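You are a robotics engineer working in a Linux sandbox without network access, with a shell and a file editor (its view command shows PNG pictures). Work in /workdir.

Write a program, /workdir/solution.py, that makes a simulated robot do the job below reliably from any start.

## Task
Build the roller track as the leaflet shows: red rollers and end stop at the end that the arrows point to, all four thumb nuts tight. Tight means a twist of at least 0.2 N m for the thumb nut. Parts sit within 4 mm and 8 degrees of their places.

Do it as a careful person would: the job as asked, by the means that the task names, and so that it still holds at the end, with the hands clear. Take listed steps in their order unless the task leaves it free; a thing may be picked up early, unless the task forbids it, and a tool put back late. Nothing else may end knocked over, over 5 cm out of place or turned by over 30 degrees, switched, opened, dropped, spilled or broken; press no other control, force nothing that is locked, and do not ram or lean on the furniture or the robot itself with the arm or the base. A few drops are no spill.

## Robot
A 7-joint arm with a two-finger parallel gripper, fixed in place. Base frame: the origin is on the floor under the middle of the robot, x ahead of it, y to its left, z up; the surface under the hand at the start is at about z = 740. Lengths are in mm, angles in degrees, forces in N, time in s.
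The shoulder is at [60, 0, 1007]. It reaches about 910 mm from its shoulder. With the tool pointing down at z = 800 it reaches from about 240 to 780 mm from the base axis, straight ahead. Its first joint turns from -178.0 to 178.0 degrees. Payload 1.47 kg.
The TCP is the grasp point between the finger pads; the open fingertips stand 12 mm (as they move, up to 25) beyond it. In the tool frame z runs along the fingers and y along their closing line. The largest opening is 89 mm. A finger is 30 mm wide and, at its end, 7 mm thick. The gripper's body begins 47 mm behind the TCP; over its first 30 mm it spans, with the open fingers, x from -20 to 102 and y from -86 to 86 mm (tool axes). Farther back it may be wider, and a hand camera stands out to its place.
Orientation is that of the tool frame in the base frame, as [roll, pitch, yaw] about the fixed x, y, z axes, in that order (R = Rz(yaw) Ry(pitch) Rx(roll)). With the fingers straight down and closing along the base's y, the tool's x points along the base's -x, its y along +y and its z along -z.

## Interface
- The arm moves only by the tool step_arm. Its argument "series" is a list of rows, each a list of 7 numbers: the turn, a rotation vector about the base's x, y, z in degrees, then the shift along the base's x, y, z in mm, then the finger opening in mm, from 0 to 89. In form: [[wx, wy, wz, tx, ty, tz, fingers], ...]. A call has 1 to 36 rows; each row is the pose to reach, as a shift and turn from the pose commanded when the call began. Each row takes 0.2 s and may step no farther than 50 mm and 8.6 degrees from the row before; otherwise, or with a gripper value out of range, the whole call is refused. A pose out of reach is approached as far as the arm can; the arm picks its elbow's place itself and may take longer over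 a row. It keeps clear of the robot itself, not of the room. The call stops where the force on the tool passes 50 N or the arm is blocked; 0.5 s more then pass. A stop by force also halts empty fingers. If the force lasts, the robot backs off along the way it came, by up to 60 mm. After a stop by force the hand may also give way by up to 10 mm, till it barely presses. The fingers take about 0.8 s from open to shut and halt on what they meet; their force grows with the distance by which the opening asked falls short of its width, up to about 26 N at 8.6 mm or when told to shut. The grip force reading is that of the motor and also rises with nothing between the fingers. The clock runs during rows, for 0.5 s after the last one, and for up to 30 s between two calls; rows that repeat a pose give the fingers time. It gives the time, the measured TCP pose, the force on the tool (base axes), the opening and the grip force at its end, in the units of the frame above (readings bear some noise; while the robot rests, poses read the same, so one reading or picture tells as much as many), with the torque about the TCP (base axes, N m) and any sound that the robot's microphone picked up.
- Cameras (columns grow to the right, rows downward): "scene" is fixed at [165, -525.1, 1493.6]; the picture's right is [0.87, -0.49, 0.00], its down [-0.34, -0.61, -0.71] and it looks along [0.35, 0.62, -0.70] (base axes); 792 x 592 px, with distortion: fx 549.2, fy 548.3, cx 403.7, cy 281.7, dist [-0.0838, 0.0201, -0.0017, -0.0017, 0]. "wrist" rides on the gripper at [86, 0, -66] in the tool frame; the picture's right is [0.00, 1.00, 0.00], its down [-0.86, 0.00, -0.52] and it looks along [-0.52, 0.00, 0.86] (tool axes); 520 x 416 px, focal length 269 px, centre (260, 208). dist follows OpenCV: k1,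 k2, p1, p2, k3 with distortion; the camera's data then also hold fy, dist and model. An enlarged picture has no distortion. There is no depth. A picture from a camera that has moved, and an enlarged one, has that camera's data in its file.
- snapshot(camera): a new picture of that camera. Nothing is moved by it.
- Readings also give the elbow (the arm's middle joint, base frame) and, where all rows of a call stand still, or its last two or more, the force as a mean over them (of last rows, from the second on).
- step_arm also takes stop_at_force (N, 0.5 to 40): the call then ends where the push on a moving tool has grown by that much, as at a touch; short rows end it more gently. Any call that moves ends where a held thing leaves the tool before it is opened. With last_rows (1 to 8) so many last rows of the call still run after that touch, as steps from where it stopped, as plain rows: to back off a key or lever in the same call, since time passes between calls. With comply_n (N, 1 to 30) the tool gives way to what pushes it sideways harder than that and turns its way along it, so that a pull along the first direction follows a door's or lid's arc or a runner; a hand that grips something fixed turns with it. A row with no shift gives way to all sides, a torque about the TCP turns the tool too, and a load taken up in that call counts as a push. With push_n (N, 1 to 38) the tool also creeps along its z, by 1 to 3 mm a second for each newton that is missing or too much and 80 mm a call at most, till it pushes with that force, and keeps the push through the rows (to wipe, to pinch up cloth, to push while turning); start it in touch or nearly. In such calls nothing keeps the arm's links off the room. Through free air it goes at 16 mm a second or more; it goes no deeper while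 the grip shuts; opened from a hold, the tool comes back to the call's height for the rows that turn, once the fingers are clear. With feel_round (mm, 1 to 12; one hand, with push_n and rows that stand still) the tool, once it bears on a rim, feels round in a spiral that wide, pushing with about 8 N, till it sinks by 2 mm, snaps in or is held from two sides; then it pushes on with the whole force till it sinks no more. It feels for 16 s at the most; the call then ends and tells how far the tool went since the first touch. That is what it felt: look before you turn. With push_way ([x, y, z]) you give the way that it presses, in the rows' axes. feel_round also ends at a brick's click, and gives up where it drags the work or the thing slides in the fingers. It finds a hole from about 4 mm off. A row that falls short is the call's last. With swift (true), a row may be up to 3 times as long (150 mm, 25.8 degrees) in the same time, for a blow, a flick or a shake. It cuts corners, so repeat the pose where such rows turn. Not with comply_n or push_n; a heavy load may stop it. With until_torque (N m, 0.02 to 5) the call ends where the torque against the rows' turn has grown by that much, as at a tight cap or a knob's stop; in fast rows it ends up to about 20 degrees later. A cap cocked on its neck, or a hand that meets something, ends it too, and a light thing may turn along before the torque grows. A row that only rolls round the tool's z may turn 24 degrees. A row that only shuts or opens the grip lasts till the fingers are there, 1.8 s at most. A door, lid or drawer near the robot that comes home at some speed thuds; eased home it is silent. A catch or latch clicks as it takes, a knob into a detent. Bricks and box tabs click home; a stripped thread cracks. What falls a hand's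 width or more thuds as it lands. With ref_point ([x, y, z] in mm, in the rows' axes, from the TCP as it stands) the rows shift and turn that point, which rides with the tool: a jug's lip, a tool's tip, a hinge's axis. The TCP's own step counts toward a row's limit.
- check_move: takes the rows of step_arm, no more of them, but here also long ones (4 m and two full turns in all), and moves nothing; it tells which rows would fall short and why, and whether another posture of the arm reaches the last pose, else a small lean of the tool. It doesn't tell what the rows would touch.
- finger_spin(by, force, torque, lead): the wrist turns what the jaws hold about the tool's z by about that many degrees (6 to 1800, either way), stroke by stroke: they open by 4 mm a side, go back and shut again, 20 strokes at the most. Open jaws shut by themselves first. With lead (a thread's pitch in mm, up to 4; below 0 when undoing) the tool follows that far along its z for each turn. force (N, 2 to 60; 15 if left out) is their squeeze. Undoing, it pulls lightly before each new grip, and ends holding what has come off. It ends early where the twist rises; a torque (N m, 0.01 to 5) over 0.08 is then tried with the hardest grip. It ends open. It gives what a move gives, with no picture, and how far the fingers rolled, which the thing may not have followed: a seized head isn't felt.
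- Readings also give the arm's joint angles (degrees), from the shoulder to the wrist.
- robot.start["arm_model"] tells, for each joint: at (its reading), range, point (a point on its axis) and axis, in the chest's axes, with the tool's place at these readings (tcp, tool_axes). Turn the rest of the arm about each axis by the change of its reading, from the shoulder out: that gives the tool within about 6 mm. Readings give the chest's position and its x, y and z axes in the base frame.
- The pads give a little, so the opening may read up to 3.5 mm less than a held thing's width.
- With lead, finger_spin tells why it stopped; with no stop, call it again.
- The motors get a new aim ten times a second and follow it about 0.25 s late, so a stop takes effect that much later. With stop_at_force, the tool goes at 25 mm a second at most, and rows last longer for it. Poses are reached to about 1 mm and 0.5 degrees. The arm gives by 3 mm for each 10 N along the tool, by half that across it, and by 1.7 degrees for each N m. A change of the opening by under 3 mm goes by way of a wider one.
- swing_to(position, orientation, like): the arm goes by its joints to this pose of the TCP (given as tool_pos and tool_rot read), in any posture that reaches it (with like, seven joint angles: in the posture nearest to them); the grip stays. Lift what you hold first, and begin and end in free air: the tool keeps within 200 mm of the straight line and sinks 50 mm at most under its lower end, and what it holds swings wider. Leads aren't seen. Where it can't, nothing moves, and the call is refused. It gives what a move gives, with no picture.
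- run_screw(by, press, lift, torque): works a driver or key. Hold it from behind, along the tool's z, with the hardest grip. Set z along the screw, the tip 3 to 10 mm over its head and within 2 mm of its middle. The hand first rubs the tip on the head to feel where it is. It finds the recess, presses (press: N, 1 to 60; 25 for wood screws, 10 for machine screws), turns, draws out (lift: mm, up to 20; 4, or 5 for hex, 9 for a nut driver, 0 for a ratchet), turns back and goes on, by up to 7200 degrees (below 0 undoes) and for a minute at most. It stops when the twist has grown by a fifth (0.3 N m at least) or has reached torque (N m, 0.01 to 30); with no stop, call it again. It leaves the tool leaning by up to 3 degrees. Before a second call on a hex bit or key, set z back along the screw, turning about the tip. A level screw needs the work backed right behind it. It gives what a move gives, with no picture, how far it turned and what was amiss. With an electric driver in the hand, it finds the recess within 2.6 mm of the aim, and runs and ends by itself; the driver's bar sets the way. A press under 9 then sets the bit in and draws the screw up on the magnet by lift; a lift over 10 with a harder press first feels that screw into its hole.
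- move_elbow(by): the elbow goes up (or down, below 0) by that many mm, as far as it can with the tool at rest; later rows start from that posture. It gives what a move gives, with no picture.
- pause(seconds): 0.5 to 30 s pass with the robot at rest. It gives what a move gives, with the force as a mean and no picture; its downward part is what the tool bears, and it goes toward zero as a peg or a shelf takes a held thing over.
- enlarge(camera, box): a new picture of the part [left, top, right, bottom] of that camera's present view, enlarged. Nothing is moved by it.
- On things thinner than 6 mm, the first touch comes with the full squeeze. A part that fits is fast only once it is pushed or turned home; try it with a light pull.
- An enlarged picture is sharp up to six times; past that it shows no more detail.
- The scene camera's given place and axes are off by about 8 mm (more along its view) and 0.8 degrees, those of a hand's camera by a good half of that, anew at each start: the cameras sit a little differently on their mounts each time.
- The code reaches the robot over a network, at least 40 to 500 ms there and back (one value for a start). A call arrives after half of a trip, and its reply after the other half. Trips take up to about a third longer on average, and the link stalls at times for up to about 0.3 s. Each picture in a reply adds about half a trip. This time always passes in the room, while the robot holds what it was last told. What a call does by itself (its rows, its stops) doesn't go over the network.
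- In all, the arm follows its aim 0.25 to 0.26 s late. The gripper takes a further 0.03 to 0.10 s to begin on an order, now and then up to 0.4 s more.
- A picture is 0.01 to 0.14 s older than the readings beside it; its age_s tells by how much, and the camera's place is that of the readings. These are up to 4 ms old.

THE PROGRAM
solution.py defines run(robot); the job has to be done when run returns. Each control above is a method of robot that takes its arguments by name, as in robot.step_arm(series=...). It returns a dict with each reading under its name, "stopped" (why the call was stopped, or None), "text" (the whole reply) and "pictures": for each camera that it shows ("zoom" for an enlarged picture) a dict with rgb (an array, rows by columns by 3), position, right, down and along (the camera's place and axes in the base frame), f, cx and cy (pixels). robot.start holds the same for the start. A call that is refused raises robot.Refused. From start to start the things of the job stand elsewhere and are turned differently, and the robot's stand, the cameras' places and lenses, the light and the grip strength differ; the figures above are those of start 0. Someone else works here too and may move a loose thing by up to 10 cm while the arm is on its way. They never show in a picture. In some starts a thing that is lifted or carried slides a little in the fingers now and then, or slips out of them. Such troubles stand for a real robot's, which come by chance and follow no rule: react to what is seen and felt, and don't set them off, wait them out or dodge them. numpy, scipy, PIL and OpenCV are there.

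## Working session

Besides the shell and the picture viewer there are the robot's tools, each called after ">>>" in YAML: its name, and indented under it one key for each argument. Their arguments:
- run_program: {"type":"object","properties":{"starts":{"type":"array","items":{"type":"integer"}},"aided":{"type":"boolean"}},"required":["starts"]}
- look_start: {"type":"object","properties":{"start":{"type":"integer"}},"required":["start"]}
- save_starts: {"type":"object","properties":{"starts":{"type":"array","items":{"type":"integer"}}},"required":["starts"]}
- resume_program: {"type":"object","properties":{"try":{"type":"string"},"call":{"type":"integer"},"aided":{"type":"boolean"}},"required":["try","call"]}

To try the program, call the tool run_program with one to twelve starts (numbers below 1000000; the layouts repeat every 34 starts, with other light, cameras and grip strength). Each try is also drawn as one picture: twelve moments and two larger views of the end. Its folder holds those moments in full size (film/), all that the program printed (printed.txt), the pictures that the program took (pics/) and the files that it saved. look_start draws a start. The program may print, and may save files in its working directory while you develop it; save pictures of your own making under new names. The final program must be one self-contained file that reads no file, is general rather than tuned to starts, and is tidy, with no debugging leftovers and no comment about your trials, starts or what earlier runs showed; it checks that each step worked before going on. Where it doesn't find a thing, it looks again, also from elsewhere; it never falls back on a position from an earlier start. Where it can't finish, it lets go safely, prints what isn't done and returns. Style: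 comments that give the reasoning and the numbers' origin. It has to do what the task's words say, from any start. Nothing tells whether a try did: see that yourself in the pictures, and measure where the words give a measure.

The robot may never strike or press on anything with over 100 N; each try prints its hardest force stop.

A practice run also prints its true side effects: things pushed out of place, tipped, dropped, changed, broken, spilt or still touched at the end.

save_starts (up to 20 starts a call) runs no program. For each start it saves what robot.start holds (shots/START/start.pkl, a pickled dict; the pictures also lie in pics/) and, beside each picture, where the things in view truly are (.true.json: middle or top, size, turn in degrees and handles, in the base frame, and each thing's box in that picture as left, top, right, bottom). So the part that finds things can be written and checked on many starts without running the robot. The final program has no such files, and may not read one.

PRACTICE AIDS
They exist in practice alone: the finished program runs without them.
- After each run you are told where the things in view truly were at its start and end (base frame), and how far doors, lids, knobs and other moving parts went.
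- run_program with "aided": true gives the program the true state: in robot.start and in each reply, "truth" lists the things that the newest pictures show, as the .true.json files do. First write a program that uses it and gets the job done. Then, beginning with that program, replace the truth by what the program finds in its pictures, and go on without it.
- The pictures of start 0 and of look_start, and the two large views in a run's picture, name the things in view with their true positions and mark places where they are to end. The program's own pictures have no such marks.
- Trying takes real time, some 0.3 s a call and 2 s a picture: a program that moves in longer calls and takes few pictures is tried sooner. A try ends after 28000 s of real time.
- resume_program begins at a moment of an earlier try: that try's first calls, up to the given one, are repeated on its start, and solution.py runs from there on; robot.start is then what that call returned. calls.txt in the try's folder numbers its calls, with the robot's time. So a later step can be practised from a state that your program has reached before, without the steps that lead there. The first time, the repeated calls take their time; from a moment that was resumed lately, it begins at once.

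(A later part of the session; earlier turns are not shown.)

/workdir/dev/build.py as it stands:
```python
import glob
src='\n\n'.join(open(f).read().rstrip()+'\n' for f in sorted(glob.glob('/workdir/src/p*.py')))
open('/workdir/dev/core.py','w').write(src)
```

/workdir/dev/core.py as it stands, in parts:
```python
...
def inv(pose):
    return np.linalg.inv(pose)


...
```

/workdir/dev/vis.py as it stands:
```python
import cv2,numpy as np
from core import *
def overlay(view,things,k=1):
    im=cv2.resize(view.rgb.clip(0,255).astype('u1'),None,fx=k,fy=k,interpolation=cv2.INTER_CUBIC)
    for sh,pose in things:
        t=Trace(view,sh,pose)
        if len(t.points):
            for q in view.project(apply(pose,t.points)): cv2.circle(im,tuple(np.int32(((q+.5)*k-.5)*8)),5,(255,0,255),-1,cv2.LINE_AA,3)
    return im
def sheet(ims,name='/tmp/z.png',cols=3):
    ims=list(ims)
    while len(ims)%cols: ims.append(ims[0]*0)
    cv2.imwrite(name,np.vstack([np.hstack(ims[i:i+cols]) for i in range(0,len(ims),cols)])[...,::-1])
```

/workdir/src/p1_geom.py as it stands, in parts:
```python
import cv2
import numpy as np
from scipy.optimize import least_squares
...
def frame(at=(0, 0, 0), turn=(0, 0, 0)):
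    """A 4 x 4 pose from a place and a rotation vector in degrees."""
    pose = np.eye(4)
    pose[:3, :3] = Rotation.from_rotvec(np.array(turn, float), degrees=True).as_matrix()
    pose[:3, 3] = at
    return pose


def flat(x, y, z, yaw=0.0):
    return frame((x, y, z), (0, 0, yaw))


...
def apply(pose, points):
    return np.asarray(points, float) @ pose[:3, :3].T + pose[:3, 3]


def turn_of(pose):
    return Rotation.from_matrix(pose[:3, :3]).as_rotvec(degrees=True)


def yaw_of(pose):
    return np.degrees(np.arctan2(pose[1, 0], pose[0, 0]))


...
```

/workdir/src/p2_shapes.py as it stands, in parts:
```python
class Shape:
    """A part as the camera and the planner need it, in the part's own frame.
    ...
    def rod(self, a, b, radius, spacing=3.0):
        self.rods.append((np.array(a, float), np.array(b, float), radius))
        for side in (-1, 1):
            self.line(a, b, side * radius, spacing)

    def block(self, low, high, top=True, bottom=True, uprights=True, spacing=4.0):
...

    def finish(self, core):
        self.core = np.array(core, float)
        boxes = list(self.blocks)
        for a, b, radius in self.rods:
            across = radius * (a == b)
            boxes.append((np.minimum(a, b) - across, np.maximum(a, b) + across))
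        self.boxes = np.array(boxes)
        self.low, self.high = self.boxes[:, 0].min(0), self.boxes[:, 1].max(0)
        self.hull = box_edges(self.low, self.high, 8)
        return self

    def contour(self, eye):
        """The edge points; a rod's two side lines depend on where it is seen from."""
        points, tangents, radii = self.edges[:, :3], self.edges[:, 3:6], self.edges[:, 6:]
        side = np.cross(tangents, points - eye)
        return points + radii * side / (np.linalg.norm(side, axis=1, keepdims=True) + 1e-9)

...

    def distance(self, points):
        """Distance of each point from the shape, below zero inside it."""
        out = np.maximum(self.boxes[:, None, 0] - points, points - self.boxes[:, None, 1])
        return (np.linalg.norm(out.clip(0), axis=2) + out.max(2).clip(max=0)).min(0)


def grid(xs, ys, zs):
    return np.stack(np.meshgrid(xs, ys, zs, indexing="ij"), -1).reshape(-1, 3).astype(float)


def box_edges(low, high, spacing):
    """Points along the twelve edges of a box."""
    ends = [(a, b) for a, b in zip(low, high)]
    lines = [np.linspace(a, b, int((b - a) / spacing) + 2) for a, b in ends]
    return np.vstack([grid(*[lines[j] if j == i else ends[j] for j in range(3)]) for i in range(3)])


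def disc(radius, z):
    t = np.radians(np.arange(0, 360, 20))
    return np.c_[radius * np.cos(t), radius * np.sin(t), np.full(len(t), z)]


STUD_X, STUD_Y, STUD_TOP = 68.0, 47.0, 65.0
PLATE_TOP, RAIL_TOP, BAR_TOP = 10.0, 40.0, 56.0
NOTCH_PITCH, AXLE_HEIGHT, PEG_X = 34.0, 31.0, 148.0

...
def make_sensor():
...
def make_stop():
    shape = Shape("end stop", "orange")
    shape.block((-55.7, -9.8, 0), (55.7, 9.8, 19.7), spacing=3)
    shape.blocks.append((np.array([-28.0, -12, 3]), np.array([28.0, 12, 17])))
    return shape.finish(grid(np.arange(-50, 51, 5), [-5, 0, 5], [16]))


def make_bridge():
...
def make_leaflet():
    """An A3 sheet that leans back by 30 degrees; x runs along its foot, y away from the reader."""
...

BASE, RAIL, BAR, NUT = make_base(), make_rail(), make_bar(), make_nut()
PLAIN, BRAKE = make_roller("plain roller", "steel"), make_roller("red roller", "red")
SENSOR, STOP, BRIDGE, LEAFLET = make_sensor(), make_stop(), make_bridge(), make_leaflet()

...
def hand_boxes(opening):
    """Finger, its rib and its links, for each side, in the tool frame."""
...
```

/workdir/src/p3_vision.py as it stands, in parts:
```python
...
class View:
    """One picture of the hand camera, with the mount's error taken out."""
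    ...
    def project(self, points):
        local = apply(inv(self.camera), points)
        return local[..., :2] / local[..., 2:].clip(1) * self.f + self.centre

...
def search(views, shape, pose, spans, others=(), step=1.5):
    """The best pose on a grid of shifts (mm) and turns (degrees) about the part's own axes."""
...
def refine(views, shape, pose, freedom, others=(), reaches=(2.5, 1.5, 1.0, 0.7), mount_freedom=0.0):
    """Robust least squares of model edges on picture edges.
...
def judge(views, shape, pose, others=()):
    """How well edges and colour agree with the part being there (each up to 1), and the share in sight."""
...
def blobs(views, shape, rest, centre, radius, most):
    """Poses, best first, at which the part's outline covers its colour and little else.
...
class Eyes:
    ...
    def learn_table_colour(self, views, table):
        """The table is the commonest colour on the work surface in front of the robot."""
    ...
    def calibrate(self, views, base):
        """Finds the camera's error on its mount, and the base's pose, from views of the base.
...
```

```bash
cd /workdir && python3 - <<'E'
import json,glob,pickle,numpy as np,cv2
ims=[]
for s in range(20):
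    f=glob.glob(f'/workdir/shots/{s}/pics/*scene.png')[0]
    im=cv2.imread(f)
    ims.append(cv2.resize(im[60:560,180:792],(400,327),interpolation=cv2.INTER_AREA))
    cv2.putText(ims[-1],str(s),(5,25),0,0.9,(0,0,255),2)
cv2.imwrite('/tmp/z.png',np.vstack([np.hstack(ims[i:i+5]) for i in range(0,20,5)]))
E
```

```text
(no output)
```

View /tmp/z.png

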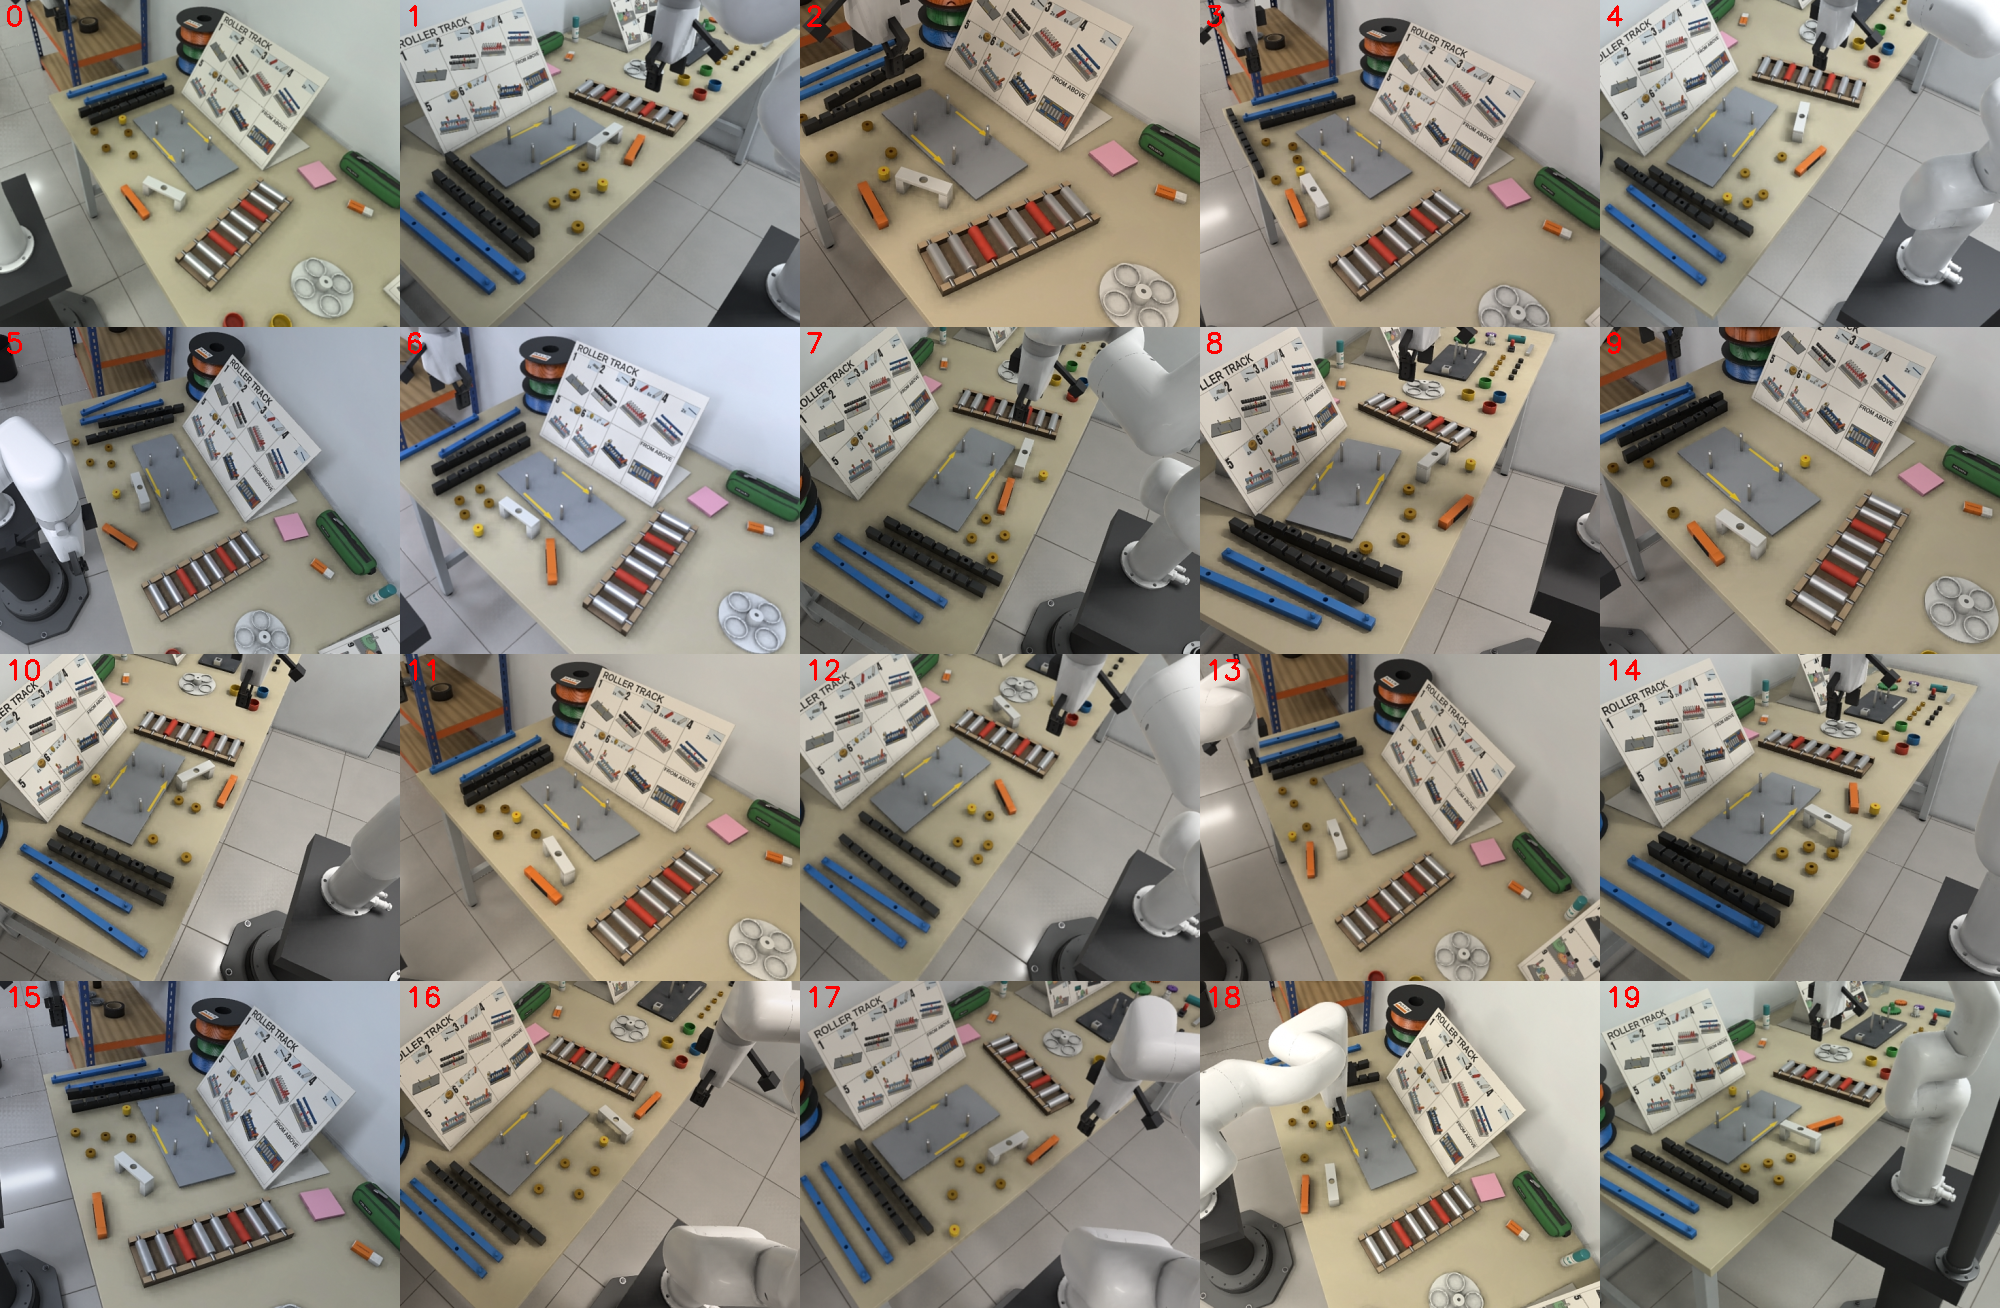

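```bash
cd /workdir && python3 - <<'E'
import glob,cv2,numpy as np
fs=sorted(glob.glob('runs/003_start0/pics/*zoom.png'))+sorted(glob.glob('runs/001_start0/pics/*zoom.png'))
for f in fs: print(f,cv2.imread(f).shape)
ims=[cv2.resize(cv2.imread(f),(650,520),interpolation=cv2.INTER_CUBIC) for f in fs[:6]]
cv2.imwrite('/tmp/z.png',np.vstack([np.hstack(ims[:3]),np.hstack(ims[3:6])]))
E
```

```text
runs/003_start0/pics/005_zoom.png (416, 520, 3)
runs/003_start0/pics/006_zoom.png (416, 520, 3)
runs/003_start0/pics/007_zoom.png (416, 520, 3)
runs/001_start0/pics/001_zoom.png (588, 792, 3)
runs/001_start0/pics/002_zoom.png (588, 792, 3)
runs/001_start0/pics/003_zoom.png (588, 792, 3)
runs/001_start0/pics/004_zoom.png (588, 792, 3)
runs/001_start0/pics/005_zoom.png (588, 792, 3)
runs/001_start0/pics/006_zoom.png (588, 792, 3)
runs/001_start0/pics/007_zoom.png (588, 792, 3)
runs/001_start0/pics/008_zoom.png (588, 792, 3)
runs/001_start0/pics/009_zoom.png (588, 792, 3)
```

View /tmp/z.png

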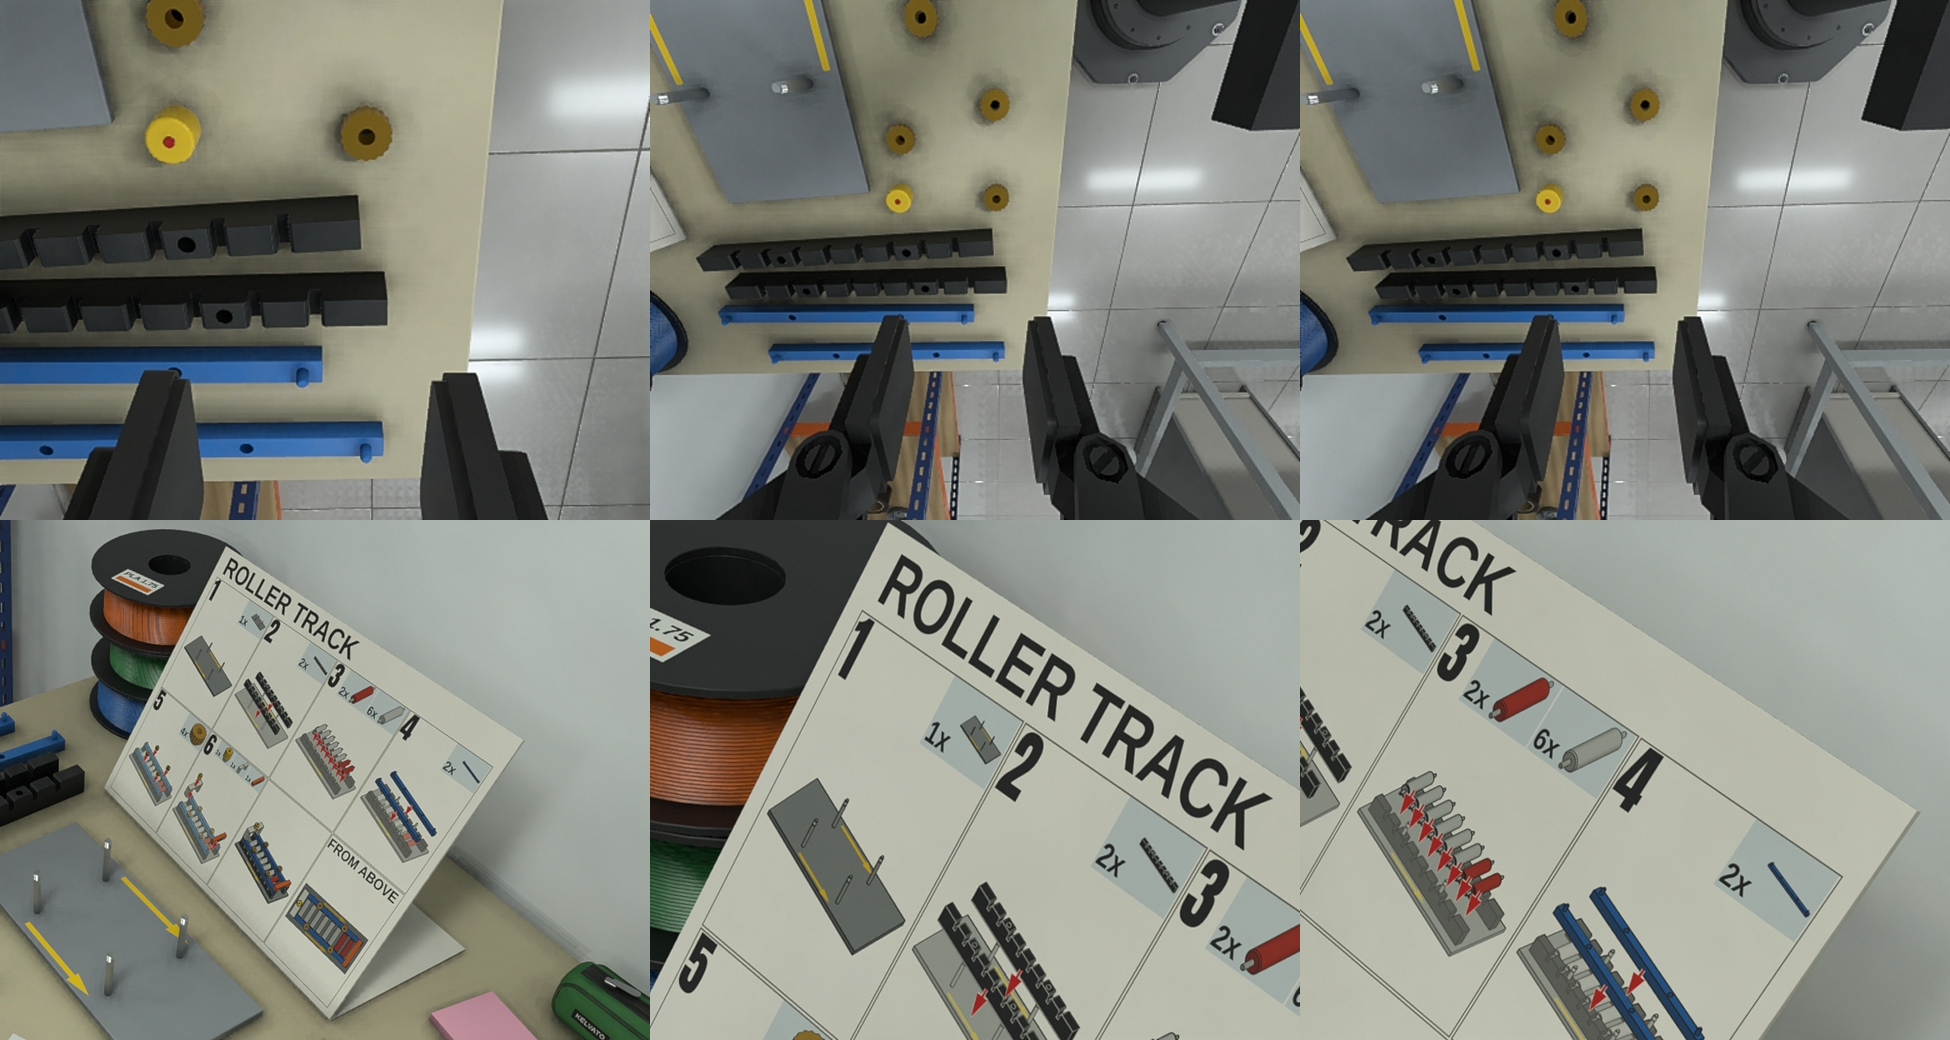

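```bash
cd /workdir && python3 - <<'E'
import sys; sys.path[:0]=['/workdir/dev']
from vis import *
import pickle
np.set_printoptions(precision=2,suppress=True,linewidth=200)
for s in range(20):
    st=pickle.load(open(f'shots/{s}/start.pkl','rb'))
    p=st['pictures']['wrist'];v=View(p,89,Eyes())
    T=np.eye(4);T[:3,:3]=Rotation.from_euler('xyz',st['tool_rot'],degrees=True).as_matrix();T[:3,3]=st['tool_pos']
    M=inv(T)@v.tool
    print(s,M[:3,3],turn_of(M),round(p['f'],1),p['rgb'].shape,p.get('dist'),T[:3,3],round(yaw_of(T)),st['chest position'])
print(st['arm_model']['range'])
L=pickle.load(open('runs/004_start0/log.pkl','rb'))
print([(i,p['tag']) for i,p in enumerate(L) if isinstance(p,dict)])
ims=[cv2.resize(p['rgb'],(390,312),interpolation=cv2.INTER_AREA) for p in L if isinstance(p,dict)]
sheet(ims[:25],cols=5)
E
```

```text
0 [ 0.29  0.44 -0.06] [-0.05 -0.01  0.01] 269.4 (416, 520, 3) None [ 377.7  377.6 1081.7] -180 [0.0, -0.0, 1007.1]
1 [ 0.65 -0.41 -0.01] [ 0.11 -0.04 -0.02] 269.4 (416, 520, 3) None [ 452.1 -100.9  996.4] 180 [0.0, -0.0, 1007.0]
2 [-0.25 -0.26 -0.21] [ 0.04 -0.04 -0.03] 269.4 (416, 520, 3) None [ 506.4   -3.3 1045.8] 180 [-0.1, -0.1, 1007.1]
3 [0.45 0.17 0.11] [0.   0.04 0.09] 269.4 (416, 520, 3) None [ 448.8  289.6 1015.3] 180 [0.0, 0.1, 1007.2]
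4 [-0.03  0.    0.1 ] [ 0.02 -0.03  0.05] 269.4 (416, 520, 3) None [ 452.3 -160.5 1067.6] 180 [-0.1, -0.0, 1007.0]
5 [-0.48 -0.13  0.28] [0.04 0.02 0.05] 269.4 (416, 520, 3) None [ 281.2 -317.   991.8] -180 [-0.1, 0.1, 1007.1]
6 [ 0.48 -0.27 -0.28] [ 0.17 -0.02  0.05] 269.4 (416, 520, 3) None [ 447.3  119.  1036.1] 180 [-0.1, -0.1, 1007.0]
7 [ 0.6  -0.45  0.36] [-0.02  0.   -0.02] 269.4 (416, 520, 3) None [ 455.8  -80.6 1015.2] -180 [0.0, 0.0, 1007.1]
8 [-0.13  0.04 -0.08] [-0.04 -0.02 -0.1 ] 269.4 (416, 520, 3) None [ 506.9   16.  1020.9] 180 [-0.0, -0.2, 1007.0]
9 [0.2  0.56 0.05] [-0.01 -0.   -0.  ] 269.4 (416, 520, 3) None [ 467.    91.5 1020.5] 180 [-0.0, 0.1, 1007.2]
10 [-0.16  0.56  0.3 ] [-0.08  0.03  0.03] 269.4 (416, 520, 3) None [ 443.4 -249.8 1011.7] 180 [0.0, 0.0, 1007.1]
11 [ 0.53 -0.45  0.52] [ 0.03  0.11 -0.02] 269.4 (416, 520, 3) None [ 399.   241.7 1089.4] 180 [0.0, 0.1, 1007.0]
12 [-0.18 -0.24  0.17] [-0.03  0.01  0.05] 269.4 (416, 520, 3) None [ 453.6  -93.7 1074.5] -180 [0.1, -0.0, 1007.0]
13 [-0.17 -0.24  0.19] [-0.07  0.03  0.08] 269.4 (416, 520, 3) None [369.  131.  992.3] -180 [0.1, 0.1, 1007.0]
14 [0.09 0.13 0.17] [0.07 0.08 0.06] 269.4 (416, 520, 3) None [ 478.7 -236.8  992.4] -180 [-0.2, 0.0, 1007.1]
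15 [ 0.26  0.64 -0.07] [-0.05  0.05  0.08] 269.4 (416, 520, 3) None [ 378.4  102.2 1082.8] 180 [-0.1, -0.1, 1006.8]
16 [ 0.33 -0.33 -0.01] [0.   0.02 0.02] 269.4 (416, 520, 3) None [ 261.8 -268.7 1054.3] -180 [0.0, -0.1, 1007.1]
17 [-0.28  0.12 -0.22] [-0.04  0.02  0.02] 269.4 (416, 520, 3) None [ 291.  -210.9  981.7] -180 [0.1, -0.0, 1007.0]
18 [0.56 0.06 0.02] [0.01 0.05 0.02] 269.4 (416, 520, 3) None [492.6  18.6 981.9] 180 [-0.1, 0.0, 1007.0]
19 [0.67 0.34 0.01] [-0.   -0.03 -0.02] 269.4 (416, 520, 3) None [ 431.5 -146.   995.1] 180 [-0.1, 0.1, 1007.0]
[[-175.0, 175.0], [-116.0, 118.0], [-175.0, 175.0], [-3.0, 181.0], [-175.0, 175.0], [-95.0, 178.0], [-175.0, 175.0]]
[(0, 'top'), (1, 'base'), (2, 'basez'), (3, 'base'), (4, 'basez'), (5, 'base'), (6, 'basez'), (7, 'base'), (8, 'basez'), (9, 'base'), (10, 'basez'), (11, 'base'), (12, 'basez'), (13, 'base'), (14, 'basez'), (15, 'base'), (16, 'basez'), (17, 'base'), (18, 'basez'), (19, 'bridge'), (20, 'bridgez'), (21, 'bridge'), (22, 'bridgez'), (23, 'bridge'), (24, 'bridgez'), (25, 'nuts'), (26, 'nutsz'), (27, 'nuts'), (28, 'nutsz'), (29, 'nuts'), (30, 'nutsz'), (31, 'rack'), (32, 'rackz'), (33, 'rack'), (34, 'rackz'), (35, 'rack'), (36, 'rackz'), (37, 'rail'), (38, 'railz'), (39, 'rail'), (40, 'railz'), (41, 'rail'), (42, 'railz'), (43, 'rail'), (44, 'railz'), (45, 'rail'), (46, 'railz'), (47, 'rail'), (48, 'railz'), (49, 'finger'), (50, 'finger'), (51, 'finger'), (52, 'finger'), (53, 'finger'), (54, 'finger'), (55, 'finger'), (56, 'finger')]
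```

View /tmp/z.png

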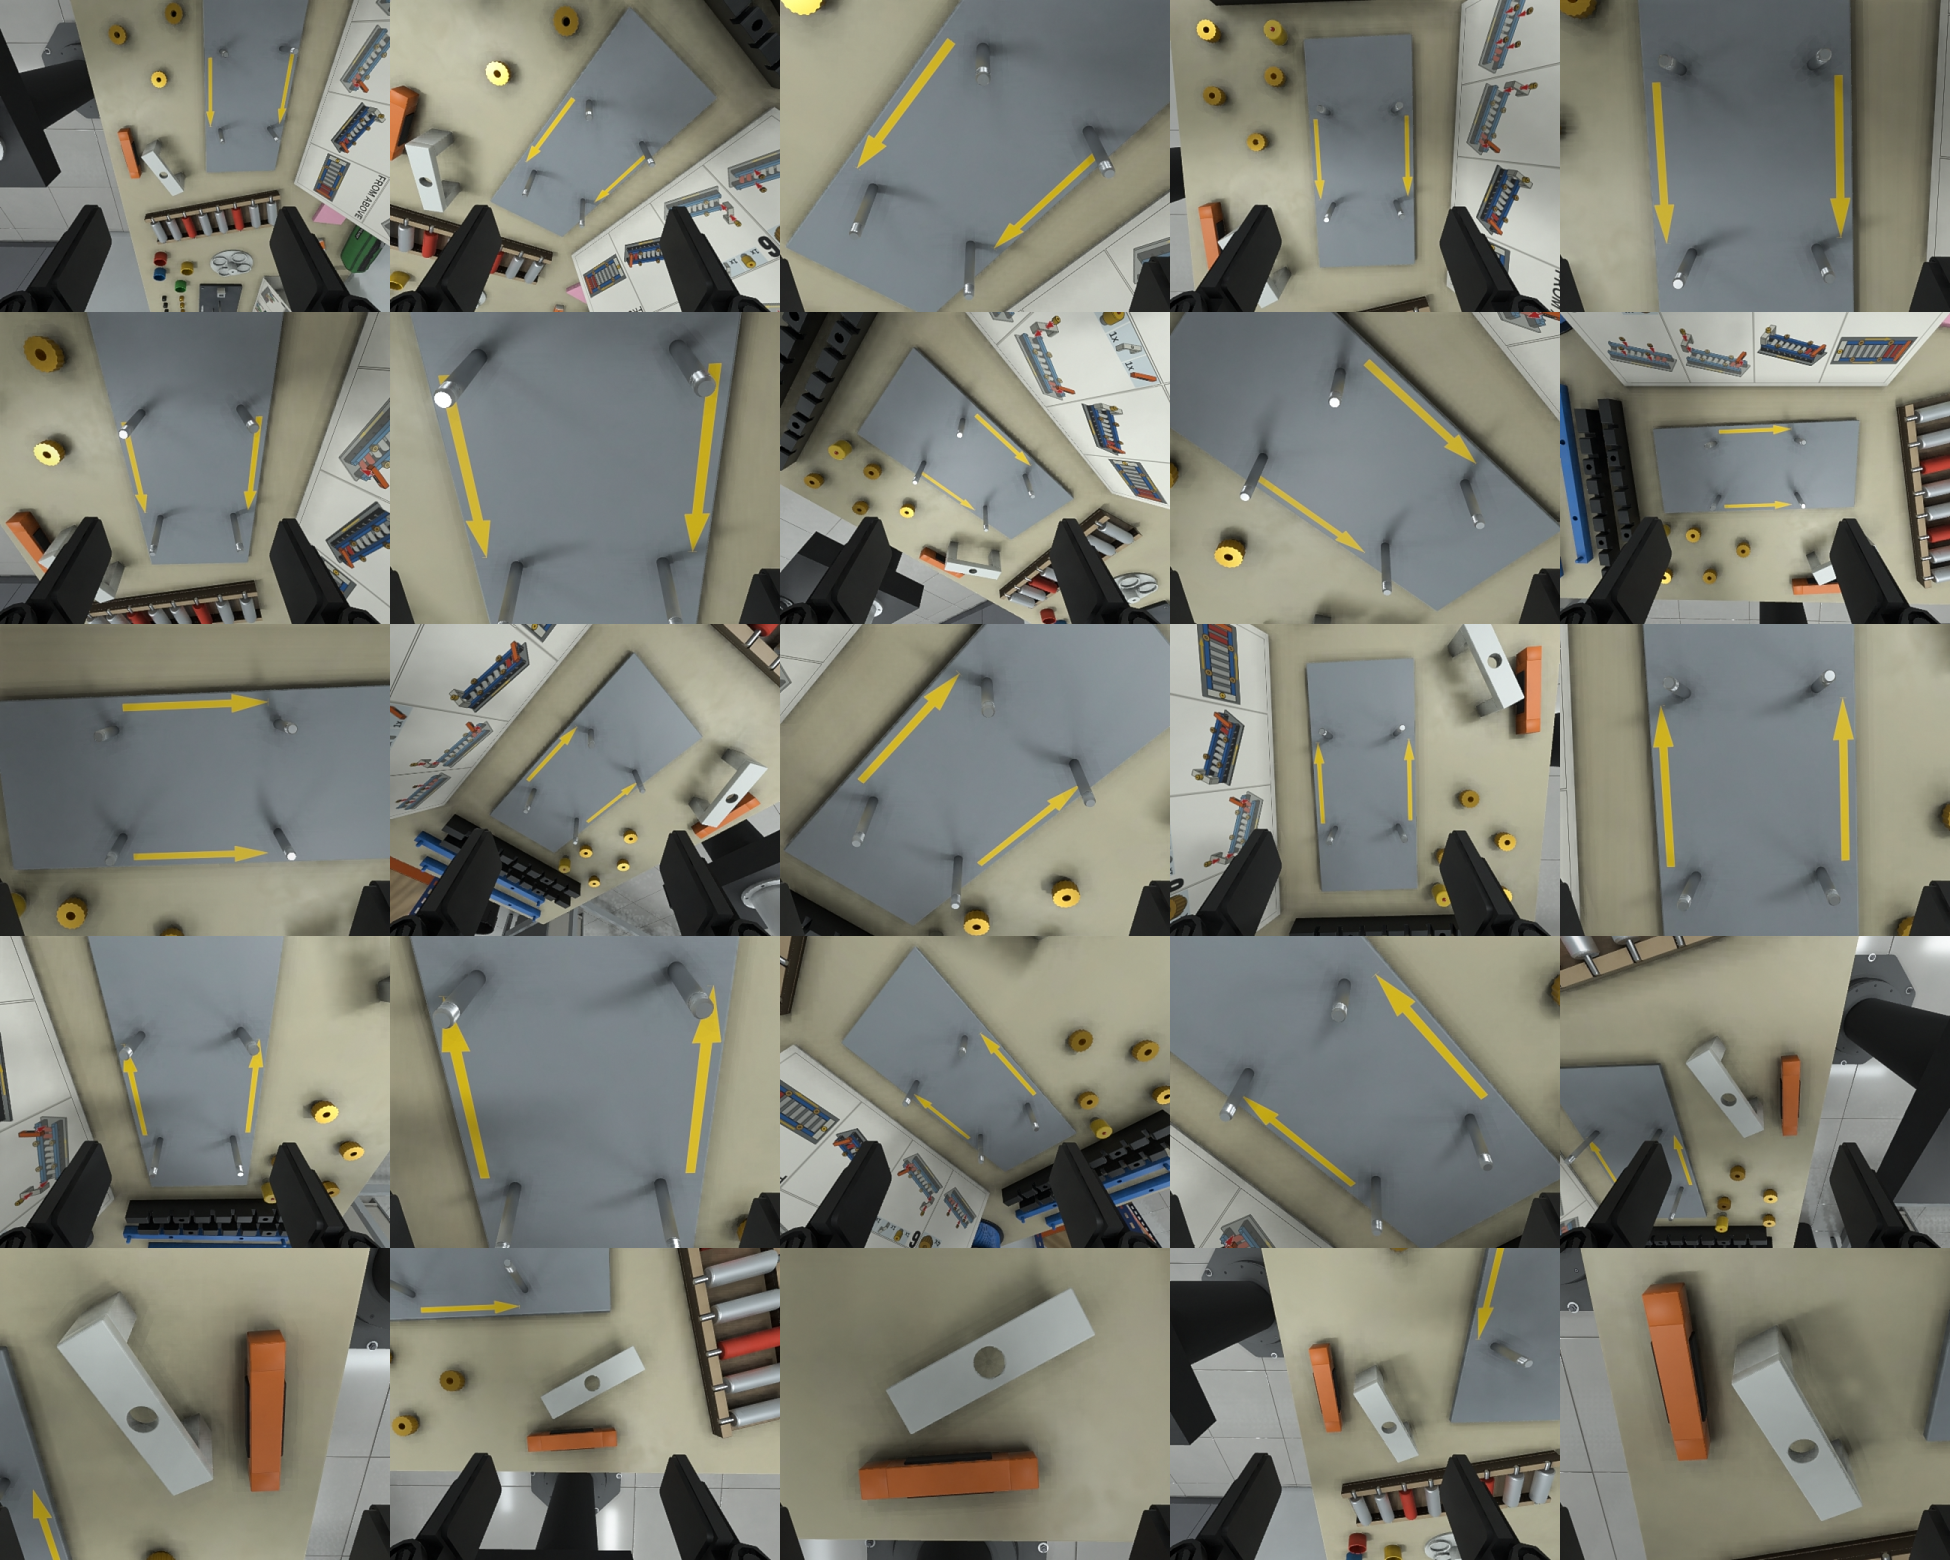

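```bash
cd /workdir && python3 - <<'E'
import re
p='src/p2_shapes.py'; s=open(p).read()
old=s[s.index("    def finish(self, core):"):s.index("    def contour(self, eye):")]
new='''    def finish(self, core=()):
        self.core = np.array(core, float)
        hull = [box_edges(low, high) for low, high in self.blocks]
        for a, b, radius in self.rods:
            rim = np.roll(disc(radius, 0), np.abs(b - a).argmax() + 1, axis=1)
            hull += [rim + centre for centre in np.linspace(a, b, int(np.linalg.norm(b - a) / 12) + 2)]
        self.hull = np.vstack(hull)
        self.low, self.high = self.hull.min(0), self.hull.max(0)
        self.corners = grid(*zip(self.low, self.high))
        return self

'''
s=s.replace(old,new)
old=s[s.index("    def distance(self, points):"):s.index("def grid(")]
new='''    def distance(self, points):
        """Least distance of these points from the shape, below zero inside it."""
        beyond = [np.maximum(low - points, points - high) for low, high in self.blocks]
        for a, b, radius in self.rods:
            out = np.abs(points - (a + b) / 2)
            along = out @ (a != b) - np.linalg.norm(b - a) / 2
            beyond.append(np.c_[along, np.linalg.norm(out * (a == b), axis=1) - radius])
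        return min((np.linalg.norm(out.clip(0), axis=1) + out.max(1).clip(max=0)).min() for out in beyond)


def clearance(a, a_pose, b, b_pose, enough):
    """Distance between two shapes, but no more than enough."""
    least = enough
    for one, other, pose in ((a, b, inv(a_pose) @ b_pose), (b, a, inv(b_pose) @ a_pose)):
        corners = apply(pose, other.corners)
        if (corners.min(0) > one.high + enough).any() or (corners.max(0) < one.low - enough).any():
            return enough
        points = apply(pose, other.hull)
        points = points[((points > one.low - enough) & (points < one.high + enough)).all(1)]
        if len(points):
            least = min(least, one.distance(points))
    return least


'''
s=s.replace(old,new)
s=s.replace("def box_edges(low, high, spacing):","def box_edges(low, high, spacing=10.0):")
s+='''

@functools.lru_cache(maxsize=None)
def hand(opening):
    """Fingers, body, camera and wrist, in the tool frame."""
    shape = Shape("hand", "black")
    shape.blocks = list(hand_boxes(opening))
    for low, high in (((-22, -60, -80), (102, 60, -47)), ((60, -24, -115), (122, 24, -47)),
                      ((-65, -60, -260), (60, 60, -80))):
        shape.block(low, high, top=False, bottom=False, uprights=False)
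    return shape.finish()
'''
s=s.replace('''BASE, RAIL, BAR, NUT =''','''def make_spools():
    """The stack of spools beside the leaflet's left edge, in the leaflet's frame, with room to spare."""
    shape = Shape("spools", "black")
    shape.rod((-290, 165, 0), (-290, 165, 210), 115)
    return shape.finish()


BASE, RAIL, BAR, NUT =''')
s=s.replace("SENSOR, STOP, BRIDGE, LEAFLET = make_sensor(), make_stop(), make_bridge(), make_leaflet()","SENSOR, STOP, BRIDGE = make_sensor(), make_stop(), make_bridge()\nLEAFLET, SPOOLS = make_leaflet(), make_spools()")
open(p,'w').write(s)
p='src/p1_geom.py'; s=open(p).read()
s=s.replace("import cv2\n","import functools\nimport itertools\n\nimport cv2\n",1)
open(p,'w').write(s)
E
python3 dev/build.py && cat > /tmp/t8.py <<'E'
import sys; sys.path[:0]=['/workdir/dev']
from vis import *
import pickle,time
np.set_printoptions(precision=1,suppress=True,linewidth=200)
ims=[]
for s in (1,3,6,9,12,18):
    L=pickle.load(open(f'/workdir/runs/005_start{s}/log.pkl','rb'));T=L.pop();E=Eyes()
    V=[View(p,p['grip'],E) for p in L];S=V[:3];E.learn_table_colour(S,740)
    b=[t for t in T if t['name']=='track base'][0]
    P=E.calibrate(V[3:],flat(b['centre'][0],b['centre'][1],740,b['yaw']));E.calibrated=True
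    for v in V:v.cache.clear()
    Q=blobs(S,LEAFLET,flat(0,0,740),(700,0),420,1)[0]
    Q=search(S,LEAFLET,Q,(15,12,0,0,0,2),step=2);Q=refine(S,LEAFLET,Q,(5,5,0,0,0,3))
    print(s,Q[:3,3],yaw_of(Q),judge(S,LEAFLET,Q),(inv(P)@Q)[:3,3])
    ims.append(overlay(S[0],[(LEAFLET,Q),(SPOOLS,Q)]))
    for q in S[0].project(apply(Q,SPOOLS.hull)): cv2.circle(ims[-1],tuple(np.int32(q)),1,(0,255,0),-1)
sheet(ims)
E
python3 /tmp/t8.py
```

```text
1 [853.4 -20.  740. ] -90.45581177757131 (0.7525897022494135, 0.9510763209393346, 1.0) [ -4.4 146.   -0.4]
3 [826.4  72.7 740. ] -83.64766005424572 (0.8357618476306274, 0.939453125, 1.0) [ -92.9 -164.5   -0.3]
6 [749.5 -51.5 740. ] -89.75828341026946 (0.7536296570021324, 0.9765166340508806, 1.0) [-27.3 145.6  -0.2]
9 [ 743.8 -105.1  740. ] -90.87883115973709 (0.7752184004896651, 0.974308300395257, 1.0) [-11.9 221.6  -0.7]
12 [864.   34.1 740. ] -92.53096571331417 (0.8219889280743334, 0.9546351084812623, 1.0) [-38.6 128.    0. ]
18 [767.6  29.1 740. ] -87.81670056145178 (0.7921129572133125, 0.9651162790697675, 1.0) [ 11.6 154.1   0. ]
```

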